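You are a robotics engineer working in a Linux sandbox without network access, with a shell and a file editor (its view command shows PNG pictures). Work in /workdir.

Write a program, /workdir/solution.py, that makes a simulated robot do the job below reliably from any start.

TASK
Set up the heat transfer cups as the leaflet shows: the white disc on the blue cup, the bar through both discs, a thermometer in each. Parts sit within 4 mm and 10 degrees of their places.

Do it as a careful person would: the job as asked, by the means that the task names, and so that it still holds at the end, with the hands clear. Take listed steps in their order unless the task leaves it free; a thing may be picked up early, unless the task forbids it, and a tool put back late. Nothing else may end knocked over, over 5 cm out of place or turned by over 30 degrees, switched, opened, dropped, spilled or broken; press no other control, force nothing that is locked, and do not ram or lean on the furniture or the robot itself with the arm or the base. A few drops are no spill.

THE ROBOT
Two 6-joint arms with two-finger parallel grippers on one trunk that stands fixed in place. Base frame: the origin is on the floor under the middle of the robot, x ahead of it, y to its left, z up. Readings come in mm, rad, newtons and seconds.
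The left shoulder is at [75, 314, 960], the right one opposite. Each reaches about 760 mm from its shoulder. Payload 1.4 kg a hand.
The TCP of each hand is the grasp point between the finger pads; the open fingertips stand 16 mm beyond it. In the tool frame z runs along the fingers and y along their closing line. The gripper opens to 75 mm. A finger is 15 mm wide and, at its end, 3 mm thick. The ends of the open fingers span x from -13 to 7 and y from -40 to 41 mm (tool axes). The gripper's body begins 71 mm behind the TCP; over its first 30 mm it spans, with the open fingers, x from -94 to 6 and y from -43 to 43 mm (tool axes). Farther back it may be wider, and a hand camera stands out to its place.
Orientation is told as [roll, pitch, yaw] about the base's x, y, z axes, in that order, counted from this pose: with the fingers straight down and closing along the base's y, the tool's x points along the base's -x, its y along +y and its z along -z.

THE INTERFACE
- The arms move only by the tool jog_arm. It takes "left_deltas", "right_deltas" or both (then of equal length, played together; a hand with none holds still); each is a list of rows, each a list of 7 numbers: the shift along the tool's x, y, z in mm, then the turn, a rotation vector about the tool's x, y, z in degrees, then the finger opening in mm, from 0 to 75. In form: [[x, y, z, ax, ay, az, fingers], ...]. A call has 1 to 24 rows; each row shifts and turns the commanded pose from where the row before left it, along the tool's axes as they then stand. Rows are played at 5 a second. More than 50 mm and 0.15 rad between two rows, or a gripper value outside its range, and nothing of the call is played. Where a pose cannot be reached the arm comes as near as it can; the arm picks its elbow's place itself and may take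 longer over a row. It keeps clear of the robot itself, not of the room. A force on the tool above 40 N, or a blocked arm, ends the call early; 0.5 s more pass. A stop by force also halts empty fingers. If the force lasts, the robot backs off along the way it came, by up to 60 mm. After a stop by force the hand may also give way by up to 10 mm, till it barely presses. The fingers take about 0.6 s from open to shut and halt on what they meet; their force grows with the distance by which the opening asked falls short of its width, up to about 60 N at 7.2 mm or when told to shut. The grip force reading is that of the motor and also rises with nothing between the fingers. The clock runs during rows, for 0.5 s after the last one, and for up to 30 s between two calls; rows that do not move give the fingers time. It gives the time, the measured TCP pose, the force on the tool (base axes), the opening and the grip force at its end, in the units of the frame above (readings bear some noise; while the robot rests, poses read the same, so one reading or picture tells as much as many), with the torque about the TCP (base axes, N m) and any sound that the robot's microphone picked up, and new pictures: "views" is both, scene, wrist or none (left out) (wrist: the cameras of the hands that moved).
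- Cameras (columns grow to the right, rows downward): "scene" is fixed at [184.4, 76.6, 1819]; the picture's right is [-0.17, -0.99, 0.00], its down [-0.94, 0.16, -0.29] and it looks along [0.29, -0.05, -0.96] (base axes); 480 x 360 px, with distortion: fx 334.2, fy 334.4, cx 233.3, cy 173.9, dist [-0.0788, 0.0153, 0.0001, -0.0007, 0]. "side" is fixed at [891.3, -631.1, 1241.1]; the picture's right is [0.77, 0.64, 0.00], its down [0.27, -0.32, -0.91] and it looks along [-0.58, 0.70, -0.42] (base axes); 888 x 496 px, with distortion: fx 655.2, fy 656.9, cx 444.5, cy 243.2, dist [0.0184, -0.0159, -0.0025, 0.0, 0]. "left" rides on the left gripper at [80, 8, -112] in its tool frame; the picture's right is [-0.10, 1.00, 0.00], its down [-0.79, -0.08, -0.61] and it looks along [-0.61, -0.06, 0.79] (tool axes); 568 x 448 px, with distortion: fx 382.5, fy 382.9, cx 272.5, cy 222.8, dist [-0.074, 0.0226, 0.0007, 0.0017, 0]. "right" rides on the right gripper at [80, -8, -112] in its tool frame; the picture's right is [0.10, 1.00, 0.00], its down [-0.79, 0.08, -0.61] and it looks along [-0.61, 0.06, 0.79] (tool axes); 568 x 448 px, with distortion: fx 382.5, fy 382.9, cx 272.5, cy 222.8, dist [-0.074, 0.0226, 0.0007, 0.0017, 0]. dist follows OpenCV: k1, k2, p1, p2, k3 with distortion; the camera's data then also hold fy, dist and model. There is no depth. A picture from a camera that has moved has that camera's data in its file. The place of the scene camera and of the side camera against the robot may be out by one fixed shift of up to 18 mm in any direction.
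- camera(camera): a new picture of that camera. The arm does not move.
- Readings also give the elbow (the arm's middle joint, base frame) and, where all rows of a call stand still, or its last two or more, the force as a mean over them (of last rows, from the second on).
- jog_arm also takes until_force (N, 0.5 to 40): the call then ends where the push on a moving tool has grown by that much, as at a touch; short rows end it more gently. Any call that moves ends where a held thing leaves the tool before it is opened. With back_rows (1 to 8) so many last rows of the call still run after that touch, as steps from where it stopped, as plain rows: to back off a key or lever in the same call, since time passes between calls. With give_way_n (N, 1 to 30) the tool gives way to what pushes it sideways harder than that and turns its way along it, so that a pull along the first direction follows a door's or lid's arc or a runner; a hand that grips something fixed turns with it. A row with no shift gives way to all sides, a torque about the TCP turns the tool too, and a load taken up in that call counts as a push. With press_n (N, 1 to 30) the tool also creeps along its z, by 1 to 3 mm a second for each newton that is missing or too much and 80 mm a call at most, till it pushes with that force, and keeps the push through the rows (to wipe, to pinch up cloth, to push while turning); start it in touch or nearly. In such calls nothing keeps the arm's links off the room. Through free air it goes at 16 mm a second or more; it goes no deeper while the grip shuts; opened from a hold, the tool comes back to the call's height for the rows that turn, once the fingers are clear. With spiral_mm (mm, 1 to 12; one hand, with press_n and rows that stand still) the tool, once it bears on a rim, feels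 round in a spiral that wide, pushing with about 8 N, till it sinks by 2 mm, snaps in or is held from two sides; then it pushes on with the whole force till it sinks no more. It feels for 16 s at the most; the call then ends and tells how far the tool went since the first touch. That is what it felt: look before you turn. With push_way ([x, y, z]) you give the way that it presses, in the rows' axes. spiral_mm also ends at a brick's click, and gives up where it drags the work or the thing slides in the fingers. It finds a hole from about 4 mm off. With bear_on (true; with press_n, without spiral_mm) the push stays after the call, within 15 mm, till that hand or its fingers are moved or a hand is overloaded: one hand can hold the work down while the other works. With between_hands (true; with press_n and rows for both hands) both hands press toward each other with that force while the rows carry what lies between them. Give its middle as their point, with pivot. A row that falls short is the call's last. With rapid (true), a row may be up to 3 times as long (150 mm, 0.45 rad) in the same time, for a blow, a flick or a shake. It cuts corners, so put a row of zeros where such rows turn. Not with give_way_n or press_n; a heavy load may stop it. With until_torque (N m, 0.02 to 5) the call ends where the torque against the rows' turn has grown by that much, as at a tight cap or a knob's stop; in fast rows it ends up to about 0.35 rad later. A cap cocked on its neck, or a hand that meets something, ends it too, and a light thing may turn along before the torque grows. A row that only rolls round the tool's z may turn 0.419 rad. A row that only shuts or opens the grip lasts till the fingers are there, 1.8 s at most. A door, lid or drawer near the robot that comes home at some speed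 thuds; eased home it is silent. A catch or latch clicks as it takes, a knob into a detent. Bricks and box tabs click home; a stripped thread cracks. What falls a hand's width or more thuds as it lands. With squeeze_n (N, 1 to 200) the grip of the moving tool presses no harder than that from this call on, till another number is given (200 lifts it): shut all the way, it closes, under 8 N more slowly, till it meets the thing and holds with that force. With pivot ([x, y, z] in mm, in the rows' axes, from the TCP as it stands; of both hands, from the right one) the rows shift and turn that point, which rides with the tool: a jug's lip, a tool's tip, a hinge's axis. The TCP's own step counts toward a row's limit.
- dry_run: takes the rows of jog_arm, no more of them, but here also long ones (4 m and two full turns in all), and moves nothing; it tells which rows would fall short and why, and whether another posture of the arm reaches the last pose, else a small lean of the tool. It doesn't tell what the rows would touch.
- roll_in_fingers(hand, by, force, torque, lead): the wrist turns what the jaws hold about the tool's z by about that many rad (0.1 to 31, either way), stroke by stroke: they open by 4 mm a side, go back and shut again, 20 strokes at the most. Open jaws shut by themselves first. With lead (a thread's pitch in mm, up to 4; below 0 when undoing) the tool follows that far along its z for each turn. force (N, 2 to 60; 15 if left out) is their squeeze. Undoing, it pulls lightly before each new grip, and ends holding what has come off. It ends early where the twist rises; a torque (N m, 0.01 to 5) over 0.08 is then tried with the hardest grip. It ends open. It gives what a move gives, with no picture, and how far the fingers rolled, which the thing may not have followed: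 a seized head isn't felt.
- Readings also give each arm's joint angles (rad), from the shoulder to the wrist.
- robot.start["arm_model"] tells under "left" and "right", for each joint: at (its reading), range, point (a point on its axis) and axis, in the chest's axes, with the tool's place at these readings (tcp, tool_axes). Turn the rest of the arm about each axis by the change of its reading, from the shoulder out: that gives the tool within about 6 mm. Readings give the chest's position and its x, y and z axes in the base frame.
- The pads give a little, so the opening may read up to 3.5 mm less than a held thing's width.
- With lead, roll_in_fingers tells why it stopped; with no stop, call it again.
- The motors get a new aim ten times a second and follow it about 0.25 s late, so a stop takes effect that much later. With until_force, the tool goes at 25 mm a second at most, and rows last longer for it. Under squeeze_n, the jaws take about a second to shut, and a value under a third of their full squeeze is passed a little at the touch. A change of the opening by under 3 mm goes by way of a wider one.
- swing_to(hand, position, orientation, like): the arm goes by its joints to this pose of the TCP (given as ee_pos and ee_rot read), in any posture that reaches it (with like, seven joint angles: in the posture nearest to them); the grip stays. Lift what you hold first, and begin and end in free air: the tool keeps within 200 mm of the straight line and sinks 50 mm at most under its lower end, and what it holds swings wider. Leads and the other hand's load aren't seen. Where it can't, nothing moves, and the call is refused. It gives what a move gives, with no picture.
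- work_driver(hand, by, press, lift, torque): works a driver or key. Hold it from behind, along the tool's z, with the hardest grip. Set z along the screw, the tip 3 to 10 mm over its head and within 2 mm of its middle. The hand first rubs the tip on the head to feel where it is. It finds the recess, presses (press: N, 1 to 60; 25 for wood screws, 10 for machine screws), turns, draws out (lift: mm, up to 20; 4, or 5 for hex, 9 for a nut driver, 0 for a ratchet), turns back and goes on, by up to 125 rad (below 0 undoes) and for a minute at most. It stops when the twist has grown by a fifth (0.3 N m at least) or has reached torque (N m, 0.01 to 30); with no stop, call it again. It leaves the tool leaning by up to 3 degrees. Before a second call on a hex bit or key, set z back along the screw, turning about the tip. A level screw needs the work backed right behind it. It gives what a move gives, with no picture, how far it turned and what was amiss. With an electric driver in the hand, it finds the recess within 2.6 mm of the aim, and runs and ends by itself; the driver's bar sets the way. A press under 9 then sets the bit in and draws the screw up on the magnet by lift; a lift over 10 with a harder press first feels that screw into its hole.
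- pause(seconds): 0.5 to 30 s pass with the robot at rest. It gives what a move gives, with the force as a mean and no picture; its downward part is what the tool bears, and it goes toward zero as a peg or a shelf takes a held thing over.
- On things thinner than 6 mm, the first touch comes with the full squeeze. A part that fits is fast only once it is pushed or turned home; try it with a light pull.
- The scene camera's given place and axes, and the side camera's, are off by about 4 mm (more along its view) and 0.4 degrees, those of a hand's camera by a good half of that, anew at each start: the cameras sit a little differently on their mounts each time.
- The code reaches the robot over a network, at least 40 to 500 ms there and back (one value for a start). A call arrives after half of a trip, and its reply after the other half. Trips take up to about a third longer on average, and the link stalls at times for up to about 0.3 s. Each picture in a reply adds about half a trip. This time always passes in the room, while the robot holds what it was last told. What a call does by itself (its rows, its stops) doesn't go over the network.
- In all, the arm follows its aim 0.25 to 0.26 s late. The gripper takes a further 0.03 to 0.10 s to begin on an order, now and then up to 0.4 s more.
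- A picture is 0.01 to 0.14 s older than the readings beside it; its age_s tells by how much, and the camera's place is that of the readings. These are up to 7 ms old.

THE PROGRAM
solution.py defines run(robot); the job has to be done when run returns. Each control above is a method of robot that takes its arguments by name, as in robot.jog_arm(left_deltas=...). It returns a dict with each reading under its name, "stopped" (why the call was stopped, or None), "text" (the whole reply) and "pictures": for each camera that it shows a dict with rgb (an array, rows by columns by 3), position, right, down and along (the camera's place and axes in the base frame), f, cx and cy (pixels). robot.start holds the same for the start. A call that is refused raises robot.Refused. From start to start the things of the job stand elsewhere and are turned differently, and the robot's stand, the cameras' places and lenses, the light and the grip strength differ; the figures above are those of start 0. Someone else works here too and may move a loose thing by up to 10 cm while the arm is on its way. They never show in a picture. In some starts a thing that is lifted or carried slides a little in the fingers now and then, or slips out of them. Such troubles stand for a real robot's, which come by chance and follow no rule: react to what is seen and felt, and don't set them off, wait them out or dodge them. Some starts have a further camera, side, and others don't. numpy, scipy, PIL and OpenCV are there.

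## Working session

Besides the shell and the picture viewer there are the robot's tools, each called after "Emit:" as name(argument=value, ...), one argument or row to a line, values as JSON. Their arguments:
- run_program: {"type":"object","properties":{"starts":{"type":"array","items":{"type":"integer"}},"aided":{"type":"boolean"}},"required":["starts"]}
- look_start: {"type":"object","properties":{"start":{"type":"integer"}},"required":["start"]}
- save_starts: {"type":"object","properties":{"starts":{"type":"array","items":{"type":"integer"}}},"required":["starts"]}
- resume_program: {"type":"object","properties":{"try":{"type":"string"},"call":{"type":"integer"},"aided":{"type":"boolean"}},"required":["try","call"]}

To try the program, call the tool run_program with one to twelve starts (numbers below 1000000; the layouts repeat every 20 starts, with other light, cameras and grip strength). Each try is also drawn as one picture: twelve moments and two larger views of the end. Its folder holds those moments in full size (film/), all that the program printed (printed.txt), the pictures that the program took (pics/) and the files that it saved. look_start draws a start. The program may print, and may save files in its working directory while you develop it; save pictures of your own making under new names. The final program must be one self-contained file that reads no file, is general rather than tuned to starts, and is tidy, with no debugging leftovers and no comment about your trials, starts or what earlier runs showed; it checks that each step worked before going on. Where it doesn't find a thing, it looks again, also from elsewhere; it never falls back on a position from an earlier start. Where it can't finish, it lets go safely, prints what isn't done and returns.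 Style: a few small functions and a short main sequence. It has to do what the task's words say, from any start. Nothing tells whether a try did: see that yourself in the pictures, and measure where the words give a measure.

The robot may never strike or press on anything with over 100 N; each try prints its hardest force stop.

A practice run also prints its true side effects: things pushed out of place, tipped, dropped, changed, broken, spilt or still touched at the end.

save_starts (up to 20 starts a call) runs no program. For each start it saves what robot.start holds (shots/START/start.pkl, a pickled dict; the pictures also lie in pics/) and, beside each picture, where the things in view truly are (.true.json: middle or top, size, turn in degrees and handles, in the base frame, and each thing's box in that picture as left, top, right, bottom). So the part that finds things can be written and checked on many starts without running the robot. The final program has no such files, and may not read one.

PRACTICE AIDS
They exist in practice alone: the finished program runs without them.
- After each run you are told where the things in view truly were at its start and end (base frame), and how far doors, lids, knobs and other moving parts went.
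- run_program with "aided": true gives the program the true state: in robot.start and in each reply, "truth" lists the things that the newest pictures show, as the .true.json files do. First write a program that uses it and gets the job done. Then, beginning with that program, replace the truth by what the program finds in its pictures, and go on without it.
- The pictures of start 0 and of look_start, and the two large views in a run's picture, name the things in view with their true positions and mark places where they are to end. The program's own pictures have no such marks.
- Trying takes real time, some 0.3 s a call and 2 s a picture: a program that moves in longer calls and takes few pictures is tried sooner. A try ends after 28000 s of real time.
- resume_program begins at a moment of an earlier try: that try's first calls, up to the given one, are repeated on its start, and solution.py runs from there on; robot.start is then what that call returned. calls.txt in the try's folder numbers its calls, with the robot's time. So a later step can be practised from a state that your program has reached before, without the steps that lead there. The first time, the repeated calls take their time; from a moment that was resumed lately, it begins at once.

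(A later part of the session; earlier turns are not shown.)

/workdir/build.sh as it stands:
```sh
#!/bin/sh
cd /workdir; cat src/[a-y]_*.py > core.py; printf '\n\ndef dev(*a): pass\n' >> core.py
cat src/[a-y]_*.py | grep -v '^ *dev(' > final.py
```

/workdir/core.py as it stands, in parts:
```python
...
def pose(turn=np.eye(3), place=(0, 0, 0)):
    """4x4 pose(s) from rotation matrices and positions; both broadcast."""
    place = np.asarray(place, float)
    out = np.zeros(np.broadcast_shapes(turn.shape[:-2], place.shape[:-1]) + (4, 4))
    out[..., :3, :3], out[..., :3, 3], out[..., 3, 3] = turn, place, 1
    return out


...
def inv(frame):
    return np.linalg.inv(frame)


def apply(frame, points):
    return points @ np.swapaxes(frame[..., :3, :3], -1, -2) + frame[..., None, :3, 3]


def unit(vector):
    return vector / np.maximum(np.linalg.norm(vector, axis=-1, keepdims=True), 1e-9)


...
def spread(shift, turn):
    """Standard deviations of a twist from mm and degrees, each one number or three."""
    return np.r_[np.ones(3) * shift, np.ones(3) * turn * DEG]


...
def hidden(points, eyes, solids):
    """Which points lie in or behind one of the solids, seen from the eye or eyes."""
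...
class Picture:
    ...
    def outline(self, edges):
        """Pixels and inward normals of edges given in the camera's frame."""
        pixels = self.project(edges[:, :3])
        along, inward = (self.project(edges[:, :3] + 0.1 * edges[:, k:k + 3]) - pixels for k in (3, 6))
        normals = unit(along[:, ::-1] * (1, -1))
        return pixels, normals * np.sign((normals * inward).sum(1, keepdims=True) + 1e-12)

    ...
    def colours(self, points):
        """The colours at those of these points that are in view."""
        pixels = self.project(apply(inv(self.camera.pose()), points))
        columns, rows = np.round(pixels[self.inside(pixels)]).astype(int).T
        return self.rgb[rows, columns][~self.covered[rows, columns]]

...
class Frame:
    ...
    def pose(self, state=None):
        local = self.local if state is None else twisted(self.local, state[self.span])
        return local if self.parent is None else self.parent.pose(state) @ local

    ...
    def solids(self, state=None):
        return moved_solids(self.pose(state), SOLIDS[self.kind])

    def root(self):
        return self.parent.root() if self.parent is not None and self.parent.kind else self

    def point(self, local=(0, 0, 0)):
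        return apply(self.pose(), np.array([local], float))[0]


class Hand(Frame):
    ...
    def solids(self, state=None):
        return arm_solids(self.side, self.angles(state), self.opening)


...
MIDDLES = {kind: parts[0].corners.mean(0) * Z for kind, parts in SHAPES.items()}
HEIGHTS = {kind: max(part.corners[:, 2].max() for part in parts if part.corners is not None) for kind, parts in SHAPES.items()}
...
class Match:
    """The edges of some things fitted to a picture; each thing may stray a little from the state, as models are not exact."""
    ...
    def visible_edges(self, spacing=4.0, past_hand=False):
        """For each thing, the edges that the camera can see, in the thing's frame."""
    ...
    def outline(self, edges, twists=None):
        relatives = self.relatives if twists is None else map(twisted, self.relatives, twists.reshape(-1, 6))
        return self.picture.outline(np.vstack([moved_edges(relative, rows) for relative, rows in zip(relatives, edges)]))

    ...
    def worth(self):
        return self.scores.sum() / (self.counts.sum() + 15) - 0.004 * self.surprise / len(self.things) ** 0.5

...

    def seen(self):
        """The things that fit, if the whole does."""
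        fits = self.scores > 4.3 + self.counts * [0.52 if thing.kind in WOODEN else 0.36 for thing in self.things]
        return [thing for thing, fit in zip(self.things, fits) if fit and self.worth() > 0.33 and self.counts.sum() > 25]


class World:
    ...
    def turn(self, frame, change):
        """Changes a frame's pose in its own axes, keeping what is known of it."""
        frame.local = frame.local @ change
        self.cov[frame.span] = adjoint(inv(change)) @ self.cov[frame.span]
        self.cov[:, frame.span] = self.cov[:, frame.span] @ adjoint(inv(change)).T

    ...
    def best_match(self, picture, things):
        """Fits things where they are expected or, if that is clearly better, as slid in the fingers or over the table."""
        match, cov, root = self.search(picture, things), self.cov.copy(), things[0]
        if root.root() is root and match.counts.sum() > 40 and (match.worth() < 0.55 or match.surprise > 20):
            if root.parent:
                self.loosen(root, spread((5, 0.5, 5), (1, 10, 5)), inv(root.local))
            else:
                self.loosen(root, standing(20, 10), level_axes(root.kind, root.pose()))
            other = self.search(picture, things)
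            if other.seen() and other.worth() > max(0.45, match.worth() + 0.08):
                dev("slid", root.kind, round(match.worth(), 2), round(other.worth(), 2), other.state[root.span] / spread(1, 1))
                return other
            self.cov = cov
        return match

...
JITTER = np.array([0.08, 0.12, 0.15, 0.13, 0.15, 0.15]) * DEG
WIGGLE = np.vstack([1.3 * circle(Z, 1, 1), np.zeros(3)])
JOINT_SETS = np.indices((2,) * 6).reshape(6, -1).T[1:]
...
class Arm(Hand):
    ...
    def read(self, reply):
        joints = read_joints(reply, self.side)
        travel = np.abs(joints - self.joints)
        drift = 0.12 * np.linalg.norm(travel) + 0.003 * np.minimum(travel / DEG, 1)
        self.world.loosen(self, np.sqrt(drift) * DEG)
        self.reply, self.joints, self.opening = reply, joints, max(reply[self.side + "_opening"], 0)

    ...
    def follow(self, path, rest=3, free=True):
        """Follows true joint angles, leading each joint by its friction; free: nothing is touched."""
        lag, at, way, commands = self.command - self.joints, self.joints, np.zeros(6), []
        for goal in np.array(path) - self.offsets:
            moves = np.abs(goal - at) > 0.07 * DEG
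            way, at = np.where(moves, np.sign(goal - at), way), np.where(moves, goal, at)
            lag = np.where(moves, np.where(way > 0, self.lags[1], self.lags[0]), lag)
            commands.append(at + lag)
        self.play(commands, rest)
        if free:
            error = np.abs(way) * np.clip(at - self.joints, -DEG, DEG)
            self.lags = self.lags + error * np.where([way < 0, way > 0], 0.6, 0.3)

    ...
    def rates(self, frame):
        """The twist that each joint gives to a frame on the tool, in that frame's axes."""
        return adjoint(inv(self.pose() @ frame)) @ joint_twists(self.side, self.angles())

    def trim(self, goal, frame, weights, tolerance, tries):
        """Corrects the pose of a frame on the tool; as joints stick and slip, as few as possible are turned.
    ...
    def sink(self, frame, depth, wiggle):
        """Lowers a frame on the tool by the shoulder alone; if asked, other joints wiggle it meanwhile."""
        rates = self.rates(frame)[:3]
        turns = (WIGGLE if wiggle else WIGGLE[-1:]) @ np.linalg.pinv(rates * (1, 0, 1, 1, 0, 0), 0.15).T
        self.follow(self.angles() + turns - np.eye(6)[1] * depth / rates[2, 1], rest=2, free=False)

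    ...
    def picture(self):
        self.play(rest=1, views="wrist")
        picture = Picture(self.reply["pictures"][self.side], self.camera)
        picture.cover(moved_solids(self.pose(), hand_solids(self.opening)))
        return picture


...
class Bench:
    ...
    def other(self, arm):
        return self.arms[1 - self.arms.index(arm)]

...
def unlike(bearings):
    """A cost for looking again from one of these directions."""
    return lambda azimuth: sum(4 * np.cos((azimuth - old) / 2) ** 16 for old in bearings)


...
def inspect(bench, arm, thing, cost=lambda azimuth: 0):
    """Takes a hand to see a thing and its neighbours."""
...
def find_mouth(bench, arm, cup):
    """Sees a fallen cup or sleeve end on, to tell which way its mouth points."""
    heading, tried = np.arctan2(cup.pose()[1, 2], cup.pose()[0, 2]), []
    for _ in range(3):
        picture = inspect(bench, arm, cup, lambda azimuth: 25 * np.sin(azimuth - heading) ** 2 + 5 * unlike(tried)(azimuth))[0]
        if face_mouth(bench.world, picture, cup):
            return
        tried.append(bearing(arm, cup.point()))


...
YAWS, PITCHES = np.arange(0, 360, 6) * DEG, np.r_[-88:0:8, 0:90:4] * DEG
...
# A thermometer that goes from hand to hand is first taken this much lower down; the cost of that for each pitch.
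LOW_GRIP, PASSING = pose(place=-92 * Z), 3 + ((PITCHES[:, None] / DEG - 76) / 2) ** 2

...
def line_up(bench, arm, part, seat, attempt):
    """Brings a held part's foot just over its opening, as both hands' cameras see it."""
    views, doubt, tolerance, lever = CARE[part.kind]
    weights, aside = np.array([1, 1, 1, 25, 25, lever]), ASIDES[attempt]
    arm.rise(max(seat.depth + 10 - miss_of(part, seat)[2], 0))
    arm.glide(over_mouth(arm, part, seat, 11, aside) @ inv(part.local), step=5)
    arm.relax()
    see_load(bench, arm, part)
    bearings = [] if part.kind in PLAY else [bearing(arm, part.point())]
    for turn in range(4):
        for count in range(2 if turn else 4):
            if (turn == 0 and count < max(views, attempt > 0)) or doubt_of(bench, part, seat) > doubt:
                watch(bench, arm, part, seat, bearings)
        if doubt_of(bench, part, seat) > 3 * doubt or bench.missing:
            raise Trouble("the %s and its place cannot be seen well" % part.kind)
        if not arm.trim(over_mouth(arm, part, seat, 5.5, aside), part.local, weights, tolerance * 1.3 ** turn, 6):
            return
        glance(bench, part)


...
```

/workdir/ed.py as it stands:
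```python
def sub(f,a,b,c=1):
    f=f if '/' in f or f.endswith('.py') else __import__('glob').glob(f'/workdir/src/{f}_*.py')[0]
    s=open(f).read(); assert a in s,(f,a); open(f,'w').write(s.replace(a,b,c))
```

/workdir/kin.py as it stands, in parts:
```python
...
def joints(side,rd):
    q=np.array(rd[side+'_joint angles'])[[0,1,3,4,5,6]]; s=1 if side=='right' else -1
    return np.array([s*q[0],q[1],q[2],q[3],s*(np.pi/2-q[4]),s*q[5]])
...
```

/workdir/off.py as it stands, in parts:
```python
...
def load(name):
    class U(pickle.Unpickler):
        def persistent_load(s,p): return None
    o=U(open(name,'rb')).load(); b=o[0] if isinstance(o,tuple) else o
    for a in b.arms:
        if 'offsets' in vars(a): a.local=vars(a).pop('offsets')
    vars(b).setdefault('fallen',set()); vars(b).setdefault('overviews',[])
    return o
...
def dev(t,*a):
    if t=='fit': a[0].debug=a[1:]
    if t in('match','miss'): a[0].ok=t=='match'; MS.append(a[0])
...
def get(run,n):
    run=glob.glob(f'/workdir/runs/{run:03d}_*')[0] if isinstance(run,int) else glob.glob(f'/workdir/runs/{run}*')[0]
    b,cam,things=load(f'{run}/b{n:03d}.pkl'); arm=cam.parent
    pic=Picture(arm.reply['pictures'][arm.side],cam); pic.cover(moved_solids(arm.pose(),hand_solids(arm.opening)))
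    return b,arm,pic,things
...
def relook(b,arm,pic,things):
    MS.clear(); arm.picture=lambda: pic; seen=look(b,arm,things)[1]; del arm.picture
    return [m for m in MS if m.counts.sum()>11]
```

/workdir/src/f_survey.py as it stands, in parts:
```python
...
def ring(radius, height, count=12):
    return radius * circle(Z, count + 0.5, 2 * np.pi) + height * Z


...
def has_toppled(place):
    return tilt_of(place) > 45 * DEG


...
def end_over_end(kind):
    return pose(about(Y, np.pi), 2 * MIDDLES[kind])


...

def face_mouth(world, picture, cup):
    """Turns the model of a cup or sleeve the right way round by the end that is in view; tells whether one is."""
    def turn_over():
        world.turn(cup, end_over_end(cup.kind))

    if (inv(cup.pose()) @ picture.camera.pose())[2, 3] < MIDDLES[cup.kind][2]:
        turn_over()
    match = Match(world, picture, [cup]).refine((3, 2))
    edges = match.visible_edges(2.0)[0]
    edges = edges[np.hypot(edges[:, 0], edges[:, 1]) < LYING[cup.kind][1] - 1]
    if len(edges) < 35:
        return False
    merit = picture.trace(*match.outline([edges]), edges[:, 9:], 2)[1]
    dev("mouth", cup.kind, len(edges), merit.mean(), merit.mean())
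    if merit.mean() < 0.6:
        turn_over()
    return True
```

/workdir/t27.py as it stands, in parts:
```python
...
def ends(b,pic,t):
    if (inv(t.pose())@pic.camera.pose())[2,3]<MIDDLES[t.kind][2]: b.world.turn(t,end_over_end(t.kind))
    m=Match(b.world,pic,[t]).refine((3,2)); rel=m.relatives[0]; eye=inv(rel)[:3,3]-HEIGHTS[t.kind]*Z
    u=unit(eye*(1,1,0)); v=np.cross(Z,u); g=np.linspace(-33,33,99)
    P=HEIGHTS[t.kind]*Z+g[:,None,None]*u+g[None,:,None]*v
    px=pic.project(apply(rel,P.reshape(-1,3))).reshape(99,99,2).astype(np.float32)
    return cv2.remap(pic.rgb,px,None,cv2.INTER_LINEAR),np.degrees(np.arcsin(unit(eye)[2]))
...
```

```bash
cd /workdir && cat src/d_vision.py
```

```text
def solids_of(parts):
    return np.array([convex(part.corners) for part in parts if part.corners is not None])


def moved_solids(frame, solids):
    return solids @ inv(frame)


FINGER = np.array([(x, y, z) for x, thick, z in ((9, 4, 17), (-13, 4, 17), (11, 27, -56), (11, 27, -71), (-94, 12, -56), (-94, 12, -71))
                   for y in (-1, thick)], float)
FINGER_SOLIDS = [convex(FINGER * (1, sign, 1)) for sign in (1, -1)]
PALM_SOLIDS = solids_of([Box((-96, -52, -101), (10, 52, -62)), Tube((-44, 0, -200), (-44, 0, -100), 34)])


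def hand_solids(opening):
    fingers = [moved_solids(pose(place=sign * opening / 2 * Y), solid) for sign, solid in zip((1, -1), FINGER_SOLIDS)]
    return np.concatenate([fingers, PALM_SOLIDS])


def hidden(points, eyes, solids):
    """Which points lie in or behind one of the solids, seen from the eye or eyes."""
    points, eyes = np.broadcast_arrays(points, eyes)
    ends, starts = (np.c_[a.reshape(-1, 3), np.ones(a.size // 3)].T for a in (points, eyes))
    out = np.zeros(ends.shape[1], bool)
    for solid in solids + (0, 0, 0, 0.6):
        near, far = solid @ starts, solid @ ends
        maybe = ~((near > 0) & (far > 0)).any(0)
        if maybe.any():
            near, slope = near[:, maybe], (far - near)[:, maybe] + 1e-9
            out[maybe] |= np.where(slope < 0, -near / slope, 0).max(0) < np.where(slope > 0, -near / slope, 1).min(0).clip(max=1)
    return out.reshape(points.shape[:-1])


# ---------------------------------------------------------------- pictures

PAD = 200


def camera_pose(data):
    axes = np.array([data["right"], data["down"], data["along"]]).T
    return pose(Rotation.from_matrix(axes).as_matrix(), data["position"])


class Picture:
    """One camera picture with its lens and its brightness and colour gradients."""

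    def __init__(self, data, camera):
        self.rgb, self.camera = np.asarray(data["rgb"], np.float32), camera
        self.size = np.array(self.rgb.shape[1::-1])
        self.focal = np.array([data["f"], data.get("fy", data["f"])])
        self.centre = np.array([data["cx"], data["cy"]])
        self.dist = np.array(data.get("dist", np.zeros(5)))
        smooth = cv2.GaussianBlur(self.rgb, (0, 0), 0.9)
        tone = smooth / np.median(smooth, axis=(0, 1)) * np.median(smooth)
        layers = smooth.mean(2), 0.6 * (tone[..., 0] - tone[..., 2])
        self.slopes = np.dstack([cv2.Sobel(a, cv2.CV_32F, 1 - k, k) / 8 for a in layers for k in (0, 1)])
        self.noise = 0.6 + 1.5 * np.median(np.linalg.norm(self.slopes, axis=2))
        self.covered = np.zeros(self.size[::-1], bool)
        self.maps = {}

    def project(self, points):
        """Pixels of points given in the camera's frame."""
        x, y = np.moveaxis(np.clip(points[..., :2] / np.maximum(points[..., 2:], 1), -1.3, 1.3), -1, 0)
        k1, k2, p1, p2, k3 = self.dist
        r2 = x * x + y * y
        gain = 1 + r2 * (k1 + r2 * (k2 + r2 * k3)) + 2 * p1 * y + 2 * p2 * x
        return np.stack([x * gain + p2 * r2, y * gain + p1 * r2], -1) * self.focal + self.centre

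    def inside(self, pixels, border=3):
        return ((pixels > border) & (pixels < self.size - 1 - border)).all(-1)

    def outline(self, edges):
        """Pixels and inward normals of edges given in the camera's frame."""
        pixels = self.project(edges[:, :3])
        along, inward = (self.project(edges[:, :3] + 0.1 * edges[:, k:k + 3]) - pixels for k in (3, 6))
        normals = unit(along[:, ::-1] * (1, -1))
        return pixels, normals * np.sign((normals * inward).sum(1, keepdims=True) + 1e-12)

    def rays(self, pixels):
        """The lines of sight through pixels, in the base's axes."""
        rays = (pixels - self.centre) / self.focal
        rays *= 1 - self.dist[0] * (rays ** 2).sum(1, keepdims=True)
        return np.c_[rays, np.ones(len(rays))] @ self.camera.pose()[:3, :3].T

    def cover(self, solids):
        """Notes the pixels that are filled by these solids."""
        rows, columns = np.mgrid[2:self.size[1]:4, 2:self.size[0]:4]
        eye = self.camera.point()
        mask = hidden(eye + 2000 * self.rays(np.c_[columns.ravel(), rows.ravel()]), eye, solids).reshape(rows.shape)
        self.covered |= cv2.resize(mask.astype(np.uint8), tuple(self.size), interpolation=cv2.INTER_NEAREST) > 0

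    def colours(self, points):
        """The colours at those of these points that are in view."""
        pixels = self.project(apply(inv(self.camera.pose()), points))
        columns, rows = np.round(pixels[self.inside(pixels)]).astype(int).T
        return self.rgb[rows, columns][~self.covered[rows, columns]]

    def response(self, slopes, normals, looks):
        """Edge strength across the normals, and its merit from 0 to 1."""
        across = slopes[..., ::2] * normals[..., :1] + slopes[..., 1::2] * normals[..., 1:]
        power, signed = slopes[..., ::2] ** 2 + slopes[..., 1::2] ** 2, looks.any(-1)
        strength = np.where(signed, (across * looks).sum(-1), np.linalg.norm(across, axis=-1))
        power = np.where(signed, (power * looks ** 2).sum(-1), power.sum(-1))
        return strength, (strength.clip(0) ** 2 / (power + 1e-6)) ** 3 * power / (power + self.noise ** 2)

    def trace(self, pixels, normals, looks, reach):
        """For each point, the offset along its normal to the likeliest edge, and that edge's merit."""
        steps = np.arange(-reach - 0.5, reach + 0.6, 0.5)
        spots = pixels[:, None] + steps[:, None] * normals[:, None]
        tangents = normals[:, None, ::-1] * (1, -1)
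        slopes = sum(cv2.remap(self.slopes, (spots + t * tangents).astype(np.float32), None, cv2.INTER_CUBIC)
                     for t in (-1.5, 0, 1.5)) / 3
        strength, merit = self.response(slopes, normals[:, None], looks[:, None])
        before, here, after = strength[:, :-2], strength[:, 1:-1], strength[:, 2:]
        offsets = steps[1:-1] + (0.25 * (before - after) / np.minimum(before - 2 * here + after, -1e-6)).clip(-0.5, 0.5)
        merit = np.where((here >= before) & (here > after), merit[:, 1:-1], 0)
        liking = merit * np.abs(here) ** 0.3 * np.exp(-(steps[1:-1] / reach) ** 2)
        best = np.arange(len(pixels)), liking.argmax(1)
        return offsets[best], merit[best]

    def merit_map(self, look, sector):
        """Half-size map of nearby edges with this look and direction, with a wide neutral border."""
        if (look, sector) not in self.maps:
            normal = np.array([np.cos(sector * np.pi / 8), np.sin(sector * np.pi / 8)], np.float32)
            merit = self.response(self.slopes[::2, ::2], normal, np.array(look, np.float32))[1]
            merit = cv2.GaussianBlur(cv2.dilate(merit, np.ones((2, 2))), (0, 0), 0.9)
            merit -= 0.7 * cv2.blur(merit, (15, 15))
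            merit[self.covered[::2, ::2]] = 0.15
            self.maps[look, sector] = np.pad(merit, PAD, constant_values=0.15)
        return self.maps[look, sector]

    def shift_scores(self, pixels, normals, looks, reach):
        """The outline's mean merit for every shift of up to twice reach pixels, in steps of two."""
        sectors = np.round(np.arctan2(normals[:, 1], normals[:, 0]) * 8 / np.pi).astype(int) % 16
        cells = np.clip(np.round(pixels / 2 + 0.5), reach - PAD, self.size // 2 + PAD - reach - 1).astype(int) + PAD
        return sum(self.merit_map(tuple(look), sector)[y - reach:y + reach + 1, x - reach:x + reach + 1]
                   for (x, y), sector, look in zip(cells, sectors, looks)) / len(cells)
```

```bash
cd /workdir && export OMP_NUM_THREADS=1 OPENBLAS_NUM_THREADS=1; cat > /tmp/e3.py <<'EOF'
from ed import sub
sub('h','''        rates = self.rates(frame)[:3]
''','''        rates = (self.pose() @ frame)[:3, :3] @ self.rates(frame)[:3]
''')
sub('h','''        if free:
            error''','''        if free and self.joints[2] > STRETCHED:
            error''')
sub('h','''WIGGLE = ''','''STRETCHED = 0.7
WIGGLE = ''')
sub('e','''    def seen(self):''','''    def departure(self):
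        """By how many pixels the more telling edges lie from where they were expected."""
        edges = self.visible_edges()
        (pixels, normals), expected = self.outline(edges), Match(self.world, self.picture, self.things).outline(edges)[0]
        return np.percentile(np.abs(((pixels - expected) * normals).sum(1)), 90)

    def seen(self):''')
sub('e','''max(0.45, match.worth() + 0.08):
                dev("slid", root.kind, round(match.worth(), 2), round(other.worth(), 2), other.state[root.span] / spread(1, 1))''','''max(0.45, match.worth() + 0.08) and other.departure() > 0:
                dev("slid", root.kind, round(match.worth(), 2), round(other.worth(), 2), other.state[root.span] / spread(1, 1), round(other.departure(), 1), root.parent is picture.camera.parent)''')
s=open('/workdir/src/f_survey.py').read(); a=s.index('def face_mouth')
s=s[:a]+'''def face_mouth(world, picture, cup):
    """Turns the model of a cup or sleeve the right way round, if an end is in view: an open one is darker at its near rim."""
    if (inv(cup.pose()) @ picture.camera.pose())[2, 3] < MIDDLES[cup.kind][2]:
        world.turn(cup, end_over_end(cup.kind))
    top, eye = HEIGHTS[cup.kind], picture.camera.point()
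    sight = unit((inv(cup.pose()) @ picture.camera.pose())[:3, 3] - top * Z)
    spots = [apply(cup.pose(), ring(3, top) + offset * unit(sight * (1, 1, 0))) for offset in (-13, 13)]
    far, near = (picture.colours(points[~hidden(points, eye, world.solids(but=[cup, picture.camera.parent]))]) for points in spots)
    if sight[2] < 0.25 or min(len(far), len(near)) < 8:
        return False
    dev("mouth", cup.kind, sight[2], np.log(np.median(far) / np.median(near)), 0)
    if np.median(far) < 1.19 * np.median(near):
        world.turn(cup, end_over_end(cup.kind))
    return True
'''
open('/workdir/src/f_survey.py','w').write(s)
sub('i','''        picture = inspect(bench, arm, cup, lambda azimuth: 25 * np.sin(azimuth - heading) ** 2 + 5 * unlike(tried)(azimuth))[0]
        if face_mouth(bench.world, picture, cup):''','''        picture, seen = inspect(bench, arm, cup, lambda azimuth: 25 * np.sin(azimuth - heading) ** 2 + 5 * unlike(tried)(azimuth))
        if cup in seen and face_mouth(bench.world, picture, cup):''')
sub('k','''    for turn in range(4):
        for count''','''    for turn in range(5):
        for count''')
sub('k','''        if not arm.trim(over_mouth''','''        if turn == 4 or not arm.trim(over_mouth''')
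sub('j','3 + ((PITCHES','1.5 + ((PITCHES')
EOF
PYTHONPATH=. python /tmp/e3.py && ./build.sh && cat > t28.py <<'EOF'
from off import *
R=[]
def dev2(t,*a):
    dev(t,*a)
    if t in('slid','mouth'): R.append(a)
core.dev=dev2
for d in sorted(glob.glob('runs/018_*')+glob.glob('runs/021_*')):
    L=open(d+'/log.txt').read().split('\n'); ns=[]
    for j,l in enumerate(L):
        if l.startswith('  slid'):
            ns.append([int(x.split()[1]) for x in L[j:] if x.startswith('pic ') and x.split()[1].isdigit()][0])
    for n in sorted(set(ns))[:14]:
        if not os.path.exists(f'{d}/b{n:03d}.pkl'): continue
        R.clear(); relook(*get(d[5:],n))
        for r in R:
            if r[-1]: print(d[5:],n,*r[:3],r[3].round(1),r[4])
for run,n,k,lab,el,im in pickle.load(open('/tmp/ends.pkl','rb')):
    b,arm,pic,things=get(run,n); relook(b,arm,pic,things); R.clear()
    for t in things:
        if t.kind==k and t.parent is None and (lab=='up' or has_toppled(t.pose())): face_mouth(b.world,pic,t)
    print(run[9:],n,[round(float(r[2]),2) for r in R],end='; ')
EOF
python t28.py
```

```text
018_start100 49 white disc 0.18 0.69 [ 1.6  1.3 -3.6  1.7 -0.4  3.2] 10.9
018_start100 69 bar 0.3 0.71 [ 1.  -7.4  0.4 -3.4 -0.6 -0.4] 12.5
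018_start86 28 blue cup 0.57 0.76 [  2.4   0.2  -1.5  -0.9 -11.5   0.6] 18.7
018_start86 29 blue cup 0.45 0.6 [ 8.  -1.5  1.9  0.4  5.4  0.2] 26.6
018_start86 51 white cup 0.34 0.78 [ -1.9   0.8  -0.8  -4.6 -11.    1.5] 29.1
018_start90 8 sleeve 0.4 0.61 [ 0.3  0.3 -6.8  0.4 -0.4  0.3] 18.4
021_start120 83 thermometer 0.47 0.56 [-15.8  -7.1   0.1  -2.6   6.9   0.4] 4.2
021_start120 87 thermometer 0.39 0.48 [-15.6  -3.5   0.9  -0.9   4.2  -0. ] 2.6
021_start120 91 thermometer 0.45 0.57 [-17.2  -6.4   1.9  -2.    5.6   0.3] 3.0
021_start120 96 thermometer 0.39 0.55 [-7.5 -1.2  0.9 -0.4  2.3  0.1] 2.4
021_start127 34 sleeve 0.45 0.57 [-2.4 -3.5 -2.6 -3.   0.3  4.2] 11.8
021_start127 36 sleeve 0.5 0.64 [ 4.8  1.5 -0.6  0.7 -2.4  1.1] 6.7
021_start127 57 white cup 0.38 0.59 [ 1.3 -1.  -3.6 -1.1 -0.6  1.1] 11.7
021_start135 88 thermometer 0.43 0.52 [10.5  3.8 -0.6  0.4 -1.7  0.2] 2.5
021_start135 95 thermometer 0.43 0.52 [12.2  5.3  0.3  0.9 -2.4  0.2] 1.8
021_start135 99 thermometer 0.44 0.56 [19.6  9.8  2.5  3.6 -7.1 -0.2] 4.3
021_start135 125 thermometer 0.41 0.53 [ 19.9 -14.1   1.6  -4.4  -6.2   0.1] 2.9
021_start135 129 thermometer 0.36 0.49 [ 26.5 -18.4   4.8  -5.4  -7.7   0.1] 8.0
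021_start135 133 thermometer 0.37 0.51 [ 14.2 -11.6   2.2  -2.   -1.9   0.4] 8.2
021_start135 137 thermometer 0.44 0.53 [ 18.5 -12.9   2.6  -4.5  -6.5   0. ] 3.6
021_start135 144 thermometer 0.38 0.53 [ 20.3 -14.5   4.7  -4.6  -6.5   0.1] 9.0
021_start135 148 thermometer 0.4 0.55 [ 14.  -11.1   1.9  -1.8  -1.7   0.4] 7.6
021_start135 152 thermometer 0.43 0.56 [13.4 -9.6 -0.1 -1.6 -1.9  0.3] 2.0
021_start155 90 thermometer 0.43 0.55 [22.1 10.   1.2  3.1 -7.   0. ] 2.6
021_start155 94 thermometer 0.39 0.48 [ 41.7  19.8   1.9   5.5 -11.6  -0. ] 4.4
021_start155 98 thermometer 0.41 0.54 [20.   7.4  2.   2.6 -6.7  0.2] 4.1
021_start155 102 thermometer 0.39 0.52 [ 9.5  4.   3.5  0.6 -1.6  0.1] 11.4
021_start155 107 thermometer 0.4 0.53 [20.5  9.6  4.2  3.3 -7.  -0. ] 8.0
021_start155 110 thermometer 0.33 0.49 [11.6 15.6  4.2  3.5 -0.6 -1.4] 13.9
021_start155 158 thermometer 0.51 0.66 [19.4  0.4  1.1  0.1 -6.3 -0. ] 1.9
84 23 [-0.03]; 84 24 [0.05]; 85 57 [0.22]; 86 26 [-0.13]; 86 34 [0.46]; 86 35 [0.46]; 86 48 [-0.11]; 86 49 [-0.14]; 87 25 [-0.07]; 87 26 [-0.08]; 87 50 [-0.12]; 87 51 [-0.13]; 88 50 [0.41]; 88 51 []; 228 36 [-0.17]; 228 37 [-0.21]; 75 44 [-0.15]; 75 46 [-0.13]; 81 38 [-0.05]; 120 19 [0.67]; 120 27 [1.02]; 128 19 [0.79]; 128 27 [0.9]; 128 31 [0.76]; 136 26 [0.86]; 136 34 [1.95]; 148 19 [0.8]; 148 28 [1.16]; 148 33 [0.64]; 168 19 [0.99]; 168 27 [1.14]; 168 31 [0.84]; 208 19 [0.81]; 208 28 [0.94]; 208 32 [0.65]; 76 20 [0.81]; 76 28 [1.61]; 77 21 [0.95]; 77 29 [1.0]; 78 19 [0.3]; 78 27 [1.81]; 79 19 [1.04]; 79 21 [0.68]; 79 35 [0.41]; 
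```

```bash
cd /workdir && export OMP_NUM_THREADS=1 OPENBLAS_NUM_THREADS=1; sed -i 's/other.departure() > 0:/other.departure() > 5.5:/' src/e_world.py && ./build.sh && python t8.py $(seq 0 19) 2>&1 | sed 's/ .*bab/ bab/' | grep -E "H|XX|r6|l6|Err"; for s in 128 188 120 135 155 136 127; do echo "== $s"; grep "   stack" runs/021_start$s/log.txt | cut -c10-200; done
```

```text
0 bab:r52/3 tht:r76/3R [H [373.  27.] az 90 / -96 p44 c1.0 0.5s] tht:r84/6 2s
1 bab:l55/4 tht:r56/2 tht:r76/2R [H [393.  38.] az 90 / -78 p28 c0.2 0.7s] 3s
2 bab:l37/3 tht:l64/3 tht:r44/1 2s
8 bab:l34/2 tht:r76/2R [H [398.  33.] az 90 / -78 p28 c0.3 1.4s] tht:r76/2R [H [385.  50.] az 90 / -78 p28 c0.2 1.5s] 7s
13 bab:l38/2 tht:r76/2R [H [411. 123.] az 90 / -78 p36 c0.5 1.2s] tht:r44/1 3s
15 bab:l33/1 tht:r76/2R [H [356.  89.] az 90 / -78 p28 c0.2 0.9s] tht:r76/2R [H [309. 162.] az 90 / -78 p40 c0.9 0.8s] 3s
== 128
h [485. 343.] -90.0 | sle- -1.0,0.0
h [485. 343.] -90.0 | sle- -2.0,0.0; sle+ -1.0,0.0
h [485. 343.] -90.0 | sle- -1.0,0.0; whc- -2.0,0.0; sle+ -1.0,0.0
h [485. 343.] -90.0 | sle- -1.0,0.0; whc- -2.0,0.0; sle+ -1.0,0.0; blc+ -2.0,0.0
h [485. 343.] -90.0 | sle- -1.0,-1.0; whc- -2.0,-1.0; bli- -3.0,0.0 t0; sle+ -1.0,0.0; blc+ -2.0,0.0
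h [485. 343.] -90.0 | sle- -1.0,-1.0; whc- -2.0,-1.0; bli- -3.0,0.0 t0; sle+ -1.0,-1.0; blc+ -1.0,-1.0; whi+ -1.0,-2.0 t0
h [485. 343.] -90.0 | sle- -1.0,-1.0; whc- -2.0,-1.0; bli- -2.0,-1.0 t0; bar- -2.0,0.0 t0; sle+ -1.0,0.0; blc+ -1.0,-1.0; whi+ -2.0,-1.0 t1
h [485. 343.] -90.0 | sle- -1.0,-1.0; whc- -1.0,-1.0; bli- -1.0,0.0 t-1; the- -2.0,0.0; bar- -2.0,0.0 t-1; sle+ -1.0,0.0; blc+ -1.0,-1.0; whi+ -2.0,-1.0 t1
h [485. 343.] -90.0 | sle- -1.0,-1.0; whc- -1.0,-1.0; bli- -1.0,0.0 t-1; the- -2.0,0.0; bar+ -2.0,-1.0 t-1; sle+ -1.0,0.0; blc+ -2.0,-1.0; whi+ -2.0,0.0 t2; the+ -3.0,0.0
== 188
h [485. 343.] -90.0 | sle- -1.0,0.0
h [485. 343.] -90.0 | sle- -1.0,0.0; sle+ -1.0,1.0
h [485. 343.] -90.0 | sle- -1.0,0.0; whc- -2.0,0.0; sle+ -1.0,1.0
h [485. 343.] -90.0 | sle- -1.0,0.0; whc- -2.0,0.0; sle+ -1.0,1.0; blc+ -2.0,1.0
h [485. 343.] -90.0 | sle- -1.0,0.0; whc- -1.0,0.0; bli- -2.0,0.0 t0; sle+ -1.0,1.0; blc+ -2.0,1.0
h [485. 343.] -90.0 | sle- -1.0,0.0; whc- -1.0,0.0; bli- -2.0,0.0 t0; sle+ -1.0,0.0; blc+ -2.0,1.0; whi+ -2.0,1.0 t0
h [485. 343.] -90.0 | sle- -1.0,0.0; whc- -2.0,0.0; bli- -2.0,0.0 t-1; bar- -3.0,1.0 t0; sle+ -1.0,0.0; blc+ -2.0,0.0; whi+ -2.0,0.0 t2
h [485. 343.] -90.0 | sle- -1.0,0.0; whc- -2.0,0.0; bli- -2.0,1.0 t-5; the- -2.0,2.0; bar- -4.0,1.0 t0; sle+ -1.0,0.0; blc+ -2.0,0.0; whi+ -3.0,0.0 t2
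h [485. 343.] -90.0 | sle- -1.0,0.0; whc- -2.0,0.0; bli- -2.0,0.0 t-5; the- -2.0,1.0; bar- -3.0,1.0 t0; sle+ -1.0,0.0; blc+ -2.0,0.0; whi+ -2.0,1.0 t3; the+ -3.0,1.0
== 120
h [501. 102.] -46.0 | sle+ -1.2,0.6
h [501. 102.] -46.0 | sle- -0.8,0.4; sle+ -1.2,0.6
h [501. 102.] -46.0 | sle- -0.8,0.4; sle+ -1.2,-0.4; blc+ -1.2,-0.4
h [501. 102.] -46.0 | sle- -0.8,0.4; whc- -0.8,1.4; sle+ -1.2,-0.4; blc+ -1.2,-0.4
h [501. 102.] -46.0 | sle- -0.8,0.4; whc- -0.8,1.4; sle+ -1.2,-0.4; blc+ -0.2,-0.4; whi+ -1.2,0.6 t-1
h [501. 102.] -46.0 | sle- -0.8,0.4; whc- -1.8,0.4; bli- -1.8,-0.6 t0; sle+ -1.2,-0.4; blc+ -0.2,-0.4; whi+ -1.2,0.6 t-1
h [501. 102.] -46.0 | sle- -0.8,-0.6; whc- -0.8,-0.6; bli- -1.8,-1.6 t-1; bar+ -1.0,-1.0 t0; sle+ -1.2,0.6; blc+ -1.2,-0.4; whi+ -1.2,-0.4 t0
h [501. 102.] -46.0 | sle- -0.8,-0.6; whc- -0.8,-0.6; bli- -1.8,-1.6 t-1; bar+ -1.0,-1.0 t0; sle+ -1.2,-0.4; blc+ -1.2,-0.4; whi+ -1.2,-1.4 t-2; the+ -1.2,-2.2
h [501. 102.] -46.0 | sle- -0.8,-0.6; whc- -0.8,-0.6; bli- -1.8,-0.6 t0; the- -1.8,-1.8; bar+ -1.0,-1.0 t0; sle+ -1.2,-0.4; blc+ -1.2,-0.4; whi+ -1.2,-1.4 t-2; the+ -1.2,-2.2
== 135
h [515. 154.] 124.0 | sle+ -1.2,0.4
h [515. 154.] 124.0 | sle- -0.8,0.6; sle+ -1.2,0.4
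h [515. 154.] 124.0 | sle- -0.8,0.6; sle+ -1.2,0.4; blc+ -1.2,1.4
h [515. 154.] 124.0 | sle- -0.8,0.6; whc- -1.8,0.6; sle+ -1.2,0.4; blc+ -1.2,1.4
h [515. 154.] 124.0 | sle- -0.8,0.6; whc- -1.8,0.6; sle+ -1.2,0.4; blc+ -1.2,0.4; whi+ -1.2,1.4 t0
h [515. 154.] 124.0 | sle- -0.8,0.6; whc- -1.8,0.6; bli- -2.8,-0.4 t0; sle+ -1.2,0.4; blc+ -1.2,0.4; whi+ -1.2,1.4 t0
h [515. 154.] 124.0 | sle- -0.8,0.6; whc- -0.8,1.6; bli- 0.2,1.6 t-2; bar+ 0.0,2.0 t1; sle+ -1.2,0.4; blc+ -1.2,1.4; whi+ -0.2,1.4 t2
h [515. 154.] 124.0 | sle- -0.8,0.6; whc- -0.8,1.6; bli- 0.2,1.6 t-2; bar+ 0.0,2.0 t1; sle+ -1.2,0.4; blc+ -1.2,1.4; whi+ -1.2,1.4 t3
h [515. 154.] 124.0 | sle- -0.8,0.6; whc- -0.8,1.6; bli- 0.2,1.6 t-2; bar+ 0.0,2.0 t1; sle+ -1.2,0.4; blc+ -1.2,1.4; whi+ -1.2,1.4 t3
h [515. 154.] 124.0 | sle- -0.8,0.6; whc- -0.8,1.6; bli- 0.2,1.6 t-2; bar+ 0.0,2.0 t1; sle+ -1.2,0.4; blc+ -1.2,1.4; whi+ -1.2,1.4 t3
h [515. 154.] 124.0 | sle- -0.8,0.6; whc- 0.2,0.6; bli- 0.2,0.6 t-1; bar0 0.0,0.0 t2; sle+ -1.2,-0.6; blc+ -2.2,-0.6; whi+ -2.2,-0.6 t6; the+ -2.7,-1.9
h [515. 154.] 124.0 | sle- -0.8,0.6; whc- 0.2,0.6; bli- 0.2,0.6 t-1; bar0 0.0,0.0 t2; sle+ -1.2,-0.6; blc+ -2.2,-0.6; whi+ -2.2,-0.6 t6; the+ -2.7,-1.9
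h [515. 154.] 124.0 | sle- 0.2,1.6; whc- 0.2,2.6; bli- 0.2,2.6 t-2; the- -0.3,1.9; bar+ -1.0,1.0 t2; sle+ -1.2,-0.6; blc+ -2.2,-0.6; whi+ -2.2,-0.6 t4; the+ -3.7,-0.9
== 155
h [515. 154.] 124.0 | sle+ -1.2,0.4
h [515. 154.] 124.0 | sle- -0.8,-0.4; sle+ -1.2,0.4
h [515. 154.] 124.0 | sle- -0.8,-0.4; sle+ -1.2,-0.6; blc+ -0.2,-1.6
h [515. 154.] 124.0 | sle- -0.8,0.6; whc- -1.8,0.6; sle+ -1.2,-0.6; blc+ -0.2,-1.6
h [515. 154.] 124.0 | sle- -0.8,0.6; whc- -1.8,0.6; sle+ -1.2,-0.6; blc+ -0.2,-1.6; whi+ 0.8,-1.6 t1
h [515. 154.] 124.0 | sle- -0.8,-0.4; whc- -1.8,-0.4; bli- -2.8,-1.4 t0; sle+ -1.2,-0.6; blc+ -0.2,-1.6; whi+ 0.8,-1.6 t1
h [515. 154.] 124.0 | sle- -0.8,-0.4; whc- -1.8,-1.4; bli- -1.8,-0.4 t1; bar+ -2.0,0.0 t0; sle+ -1.2,-0.6; blc+ -1.2,-0.6; whi+ -1.2,-0.6 t-2
h [515. 154.] 124.0 | sle- -0.8,-0.4; whc- -0.8,0.6; bli- -1.8,0.6 t1; the- -2.3,-0.1; bar+ -2.0,0.0 t1; sle+ -1.2,-0.6; blc+ -2.2,-1.6; whi+ -3.2,-1.6 t2
h [515. 154.] 124.0 | sle- 0.2,-0.4; whc- 1.2,-0.4; bli- 1.2,0.6 t2; bar+ -1.0,0.0 t2; sle+ -1.2,-0.6; blc+ -2.2,-0.6; whi+ -3.2,-0.6 t1; the+ -4.7,-0.9
h [515. 154.] 124.0 | sle- -0.8,-0.4; whc- -0.8,-1.4; bli- -1.8,-2.4 t-4; bar+ -2.0,-1.0 t0; sle+ -1.2,-0.6; blc+ -2.2,-0.6; whi+ -2.2,-1.6 t0; the+ -3.7,-1.9
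h [515. 154.] 124.0 | sle- -0.8,-0.4; whc- -0.8,-1.4; bli- -1.8,-2.4 t-4; bar+ -2.0,-1.0 t0; sle+ -1.2,-0.6; blc+ -2.2,-0.6; whi+ -2.2,-1.6 t0; the+ -3.7,-1.9
h [515. 154.] 124.0 | sle- 0.2,0.6; whc- 0.2,0.6; bli- 0.2,-0.4 t1; the- -0.3,0.9; bar+ -1.0,0.0 t1; sle+ -1.2,-0.6; blc+ -2.2,-0.6; whi+ -2.2,-1.6 t0; the+ -3.7,-1.9
== 136
h [333. -21.] -176.0 | sle- -0.9,-0.8
h [333. -21.] -176.0 | sle- -0.9,-0.8; sle+ -0.1,-1.2
h [333. -21.] -176.0 | sle- 0.1,0.2; whc- -0.9,1.2; sle+ -0.1,-1.2
h [333. -21.] -176.0 | sle- 0.1,0.2; whc- -0.9,1.2; sle+ -0.1,-1.2; blc+ -0.1,-2.2
h [333. -21.] -176.0 | sle- 0.1,0.2; whc- -0.9,1.2; bli- -0.9,1.2 t1; sle+ -0.1,-1.2; blc+ -0.1,-2.2
h [333. -21.] -176.0 | sle- 0.1,0.2; whc- -0.9,1.2; bli- -0.9,1.2 t1; sle+ -0.1,-1.2; blc+ -0.1,-2.2; whi+ -0.1,-2.2 t0
h [333. -21.] -176.0 | sle- 0.1,-0.8; whc- -0.9,-1.8; bli- -0.9,-1.8 t2; bar+ -1.0,-3.0 t0; sle+ -0.1,-1.2; blc+ -1.1,-2.2; whi+ -1.1,-2.2 t0
h [333. -21.] -176.0 | sle- 0.1,-0.8; whc- -0.9,-1.8; bli- -1.9,-1.8 t2; the- -1.8,-2.5; bar+ -1.0,-3.0 t0; sle+ -0.1,-1.2; blc+ -1.1,-2.2; whi+ -1.1,-2.2 t0
h [333. -21.] -176.0 | sle- 0.1,-0.8; whc- -0.9,-1.8; bli- -1.9,-1.8 t2; the- -1.8,-2.5; bar+ -1.0,-2.0 t0; sle+ -0.1,-1.2; blc+ -1.1,-1.2; whi+ -1.1,-1.2 t-3; the+ -2.2,-2.5
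== 127
h [546. -57.] 155.0 | sle- -0.8,-0.8
h [546. -57.] 155.0 | sle- -0.8,-0.8; sle+ -1.2,-1.2
h [546. -57.] 155.0 | sle- -1.8,0.2; whc- -1.8,0.2; sle+ -1.2,-1.2
h [546. -57.] 155.0 | sle- -1.8,0.2; whc- -1.8,0.2; sle+ -1.2,-1.2; blc+ -2.2,-1.2
h [546. -57.] 155.0 | sle- -1.8,0.2; whc- -1.8,0.2; bli- -2.8,-0.8 t1; sle+ -1.2,-1.2; blc+ -2.2,-1.2
h [546. -57.] 155.0 | sle- -1.8,0.2; whc- -1.8,0.2; bli- -2.8,-0.8 t1; sle+ -1.2,-1.2; blc+ -2.2,-2.2; whi+ -1.2,-2.2 t0
h [546. -57.] 155.0 | sle- -0.8,0.2; whc- -0.8,-0.8; bli- -0.8,-0.8 t3; bar+ -1.0,-2.0 t0; sle+ -2.2,-1.2; blc+ -1.2,-1.2; whi+ -1.2,-2.2 t0
h [546. -57.] 155.0 | sle- -0.8,-0.8; whc- -0.8,-0.8; bli- -0.8,0.2 t6; the- -0.9,0.5; bar+ -1.0,-2.0 t1; sle+ -2.2,-1.2; blc+ -1.2,-1.2; whi+ -1.2,-2.2 t0
h [546. -57.] 155.0 | sle- -0.8,-0.8; whc- -0.8,-0.8; bli- -1.8,0.2 t3; the- -2.9,0.5; bar+ -2.0,-1.0 t1; sle+ -1.2,-1.2; blc+ -1.2,-2.2; whi+ -2.2,-2.2 t2; the+ -3.1,-3.5
```

```bash
cd /workdir; ls; wc -l src/*.py; cat build.sh res.sh sm.sh; cat solution.py
```

```text
__pycache__
armv.py
bak
build.sh
calib.py
chk.py
core.py
dat.py
dbg.py
devrun.py
ed.py
ex.py
final.py
kin.py
lint.py
model.py
mont.py
off.py
pics
plan1.py
plan2.py
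plan3.py
res.sh
rl.py
runs
shots
sm.sh
solution.py
src
st1.py
st2.py
start0
t1.py
t10.py
t11.py
t12.py
t13.py
t14.py
t15.py
t16.py
t17.py
t18.py
t19.py
t2.py
t20.py
t21.py
t22.py
t23.py
t24.py
t25.py
t26.py
t27.py
t28.py
t3.out
t3.py
t4.py
t5.py
t6.py
t7.py
t8.py
t9.py
tr.py
v
   161 src/a_geom.py
   125 src/b_shapes.py
    37 src/c_parts.py
   139 src/d_vision.py
   301 src/e_world.py
   214 src/f_survey.py
    98 src/g_room.py
   140 src/h_arm.py
   282 src/i_look.py
   165 src/j_plan.py
   344 src/k_hands.py
    38 src/m_main.py
  2044 total
#!/bin/sh
cd /workdir; cat src/[a-y]_*.py > core.py; printf '\n\ndef dev(*a): pass\n' >> core.py
cat src/[a-y]_*.py | grep -v '^ *dev(' > final.py
#!/bin/sh
# res.sh RUN STEP [UNTIL]
cat > /workdir/solution.py <<F
import sys
sys.path.insert(0,'/workdir')
import devrun
def run(robot): devrun.run(robot,${1:+resume='/workdir/runs/$1/step$2.pkl',}until=${3:-99})
F
[ -n "$1" ] && grep "STEP $2" /workdir/runs/$1/log.txt; date
#!/bin/sh
# summary of troubles in runs
for d in /workdir/runs/$1*; do echo "## $(basename $d)"; grep -E 'TROUBLE|TEXT|missing|RELAY|Error' $d/log.txt | sed 's/ c[0-9]* / /' | cut -c1-${2:-200} | uniq -c | head -${3:-14}; done
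import sys
sys.path.insert(0,'/workdir')
import devrun
def run(robot): devrun.run(robot,until=99)
```

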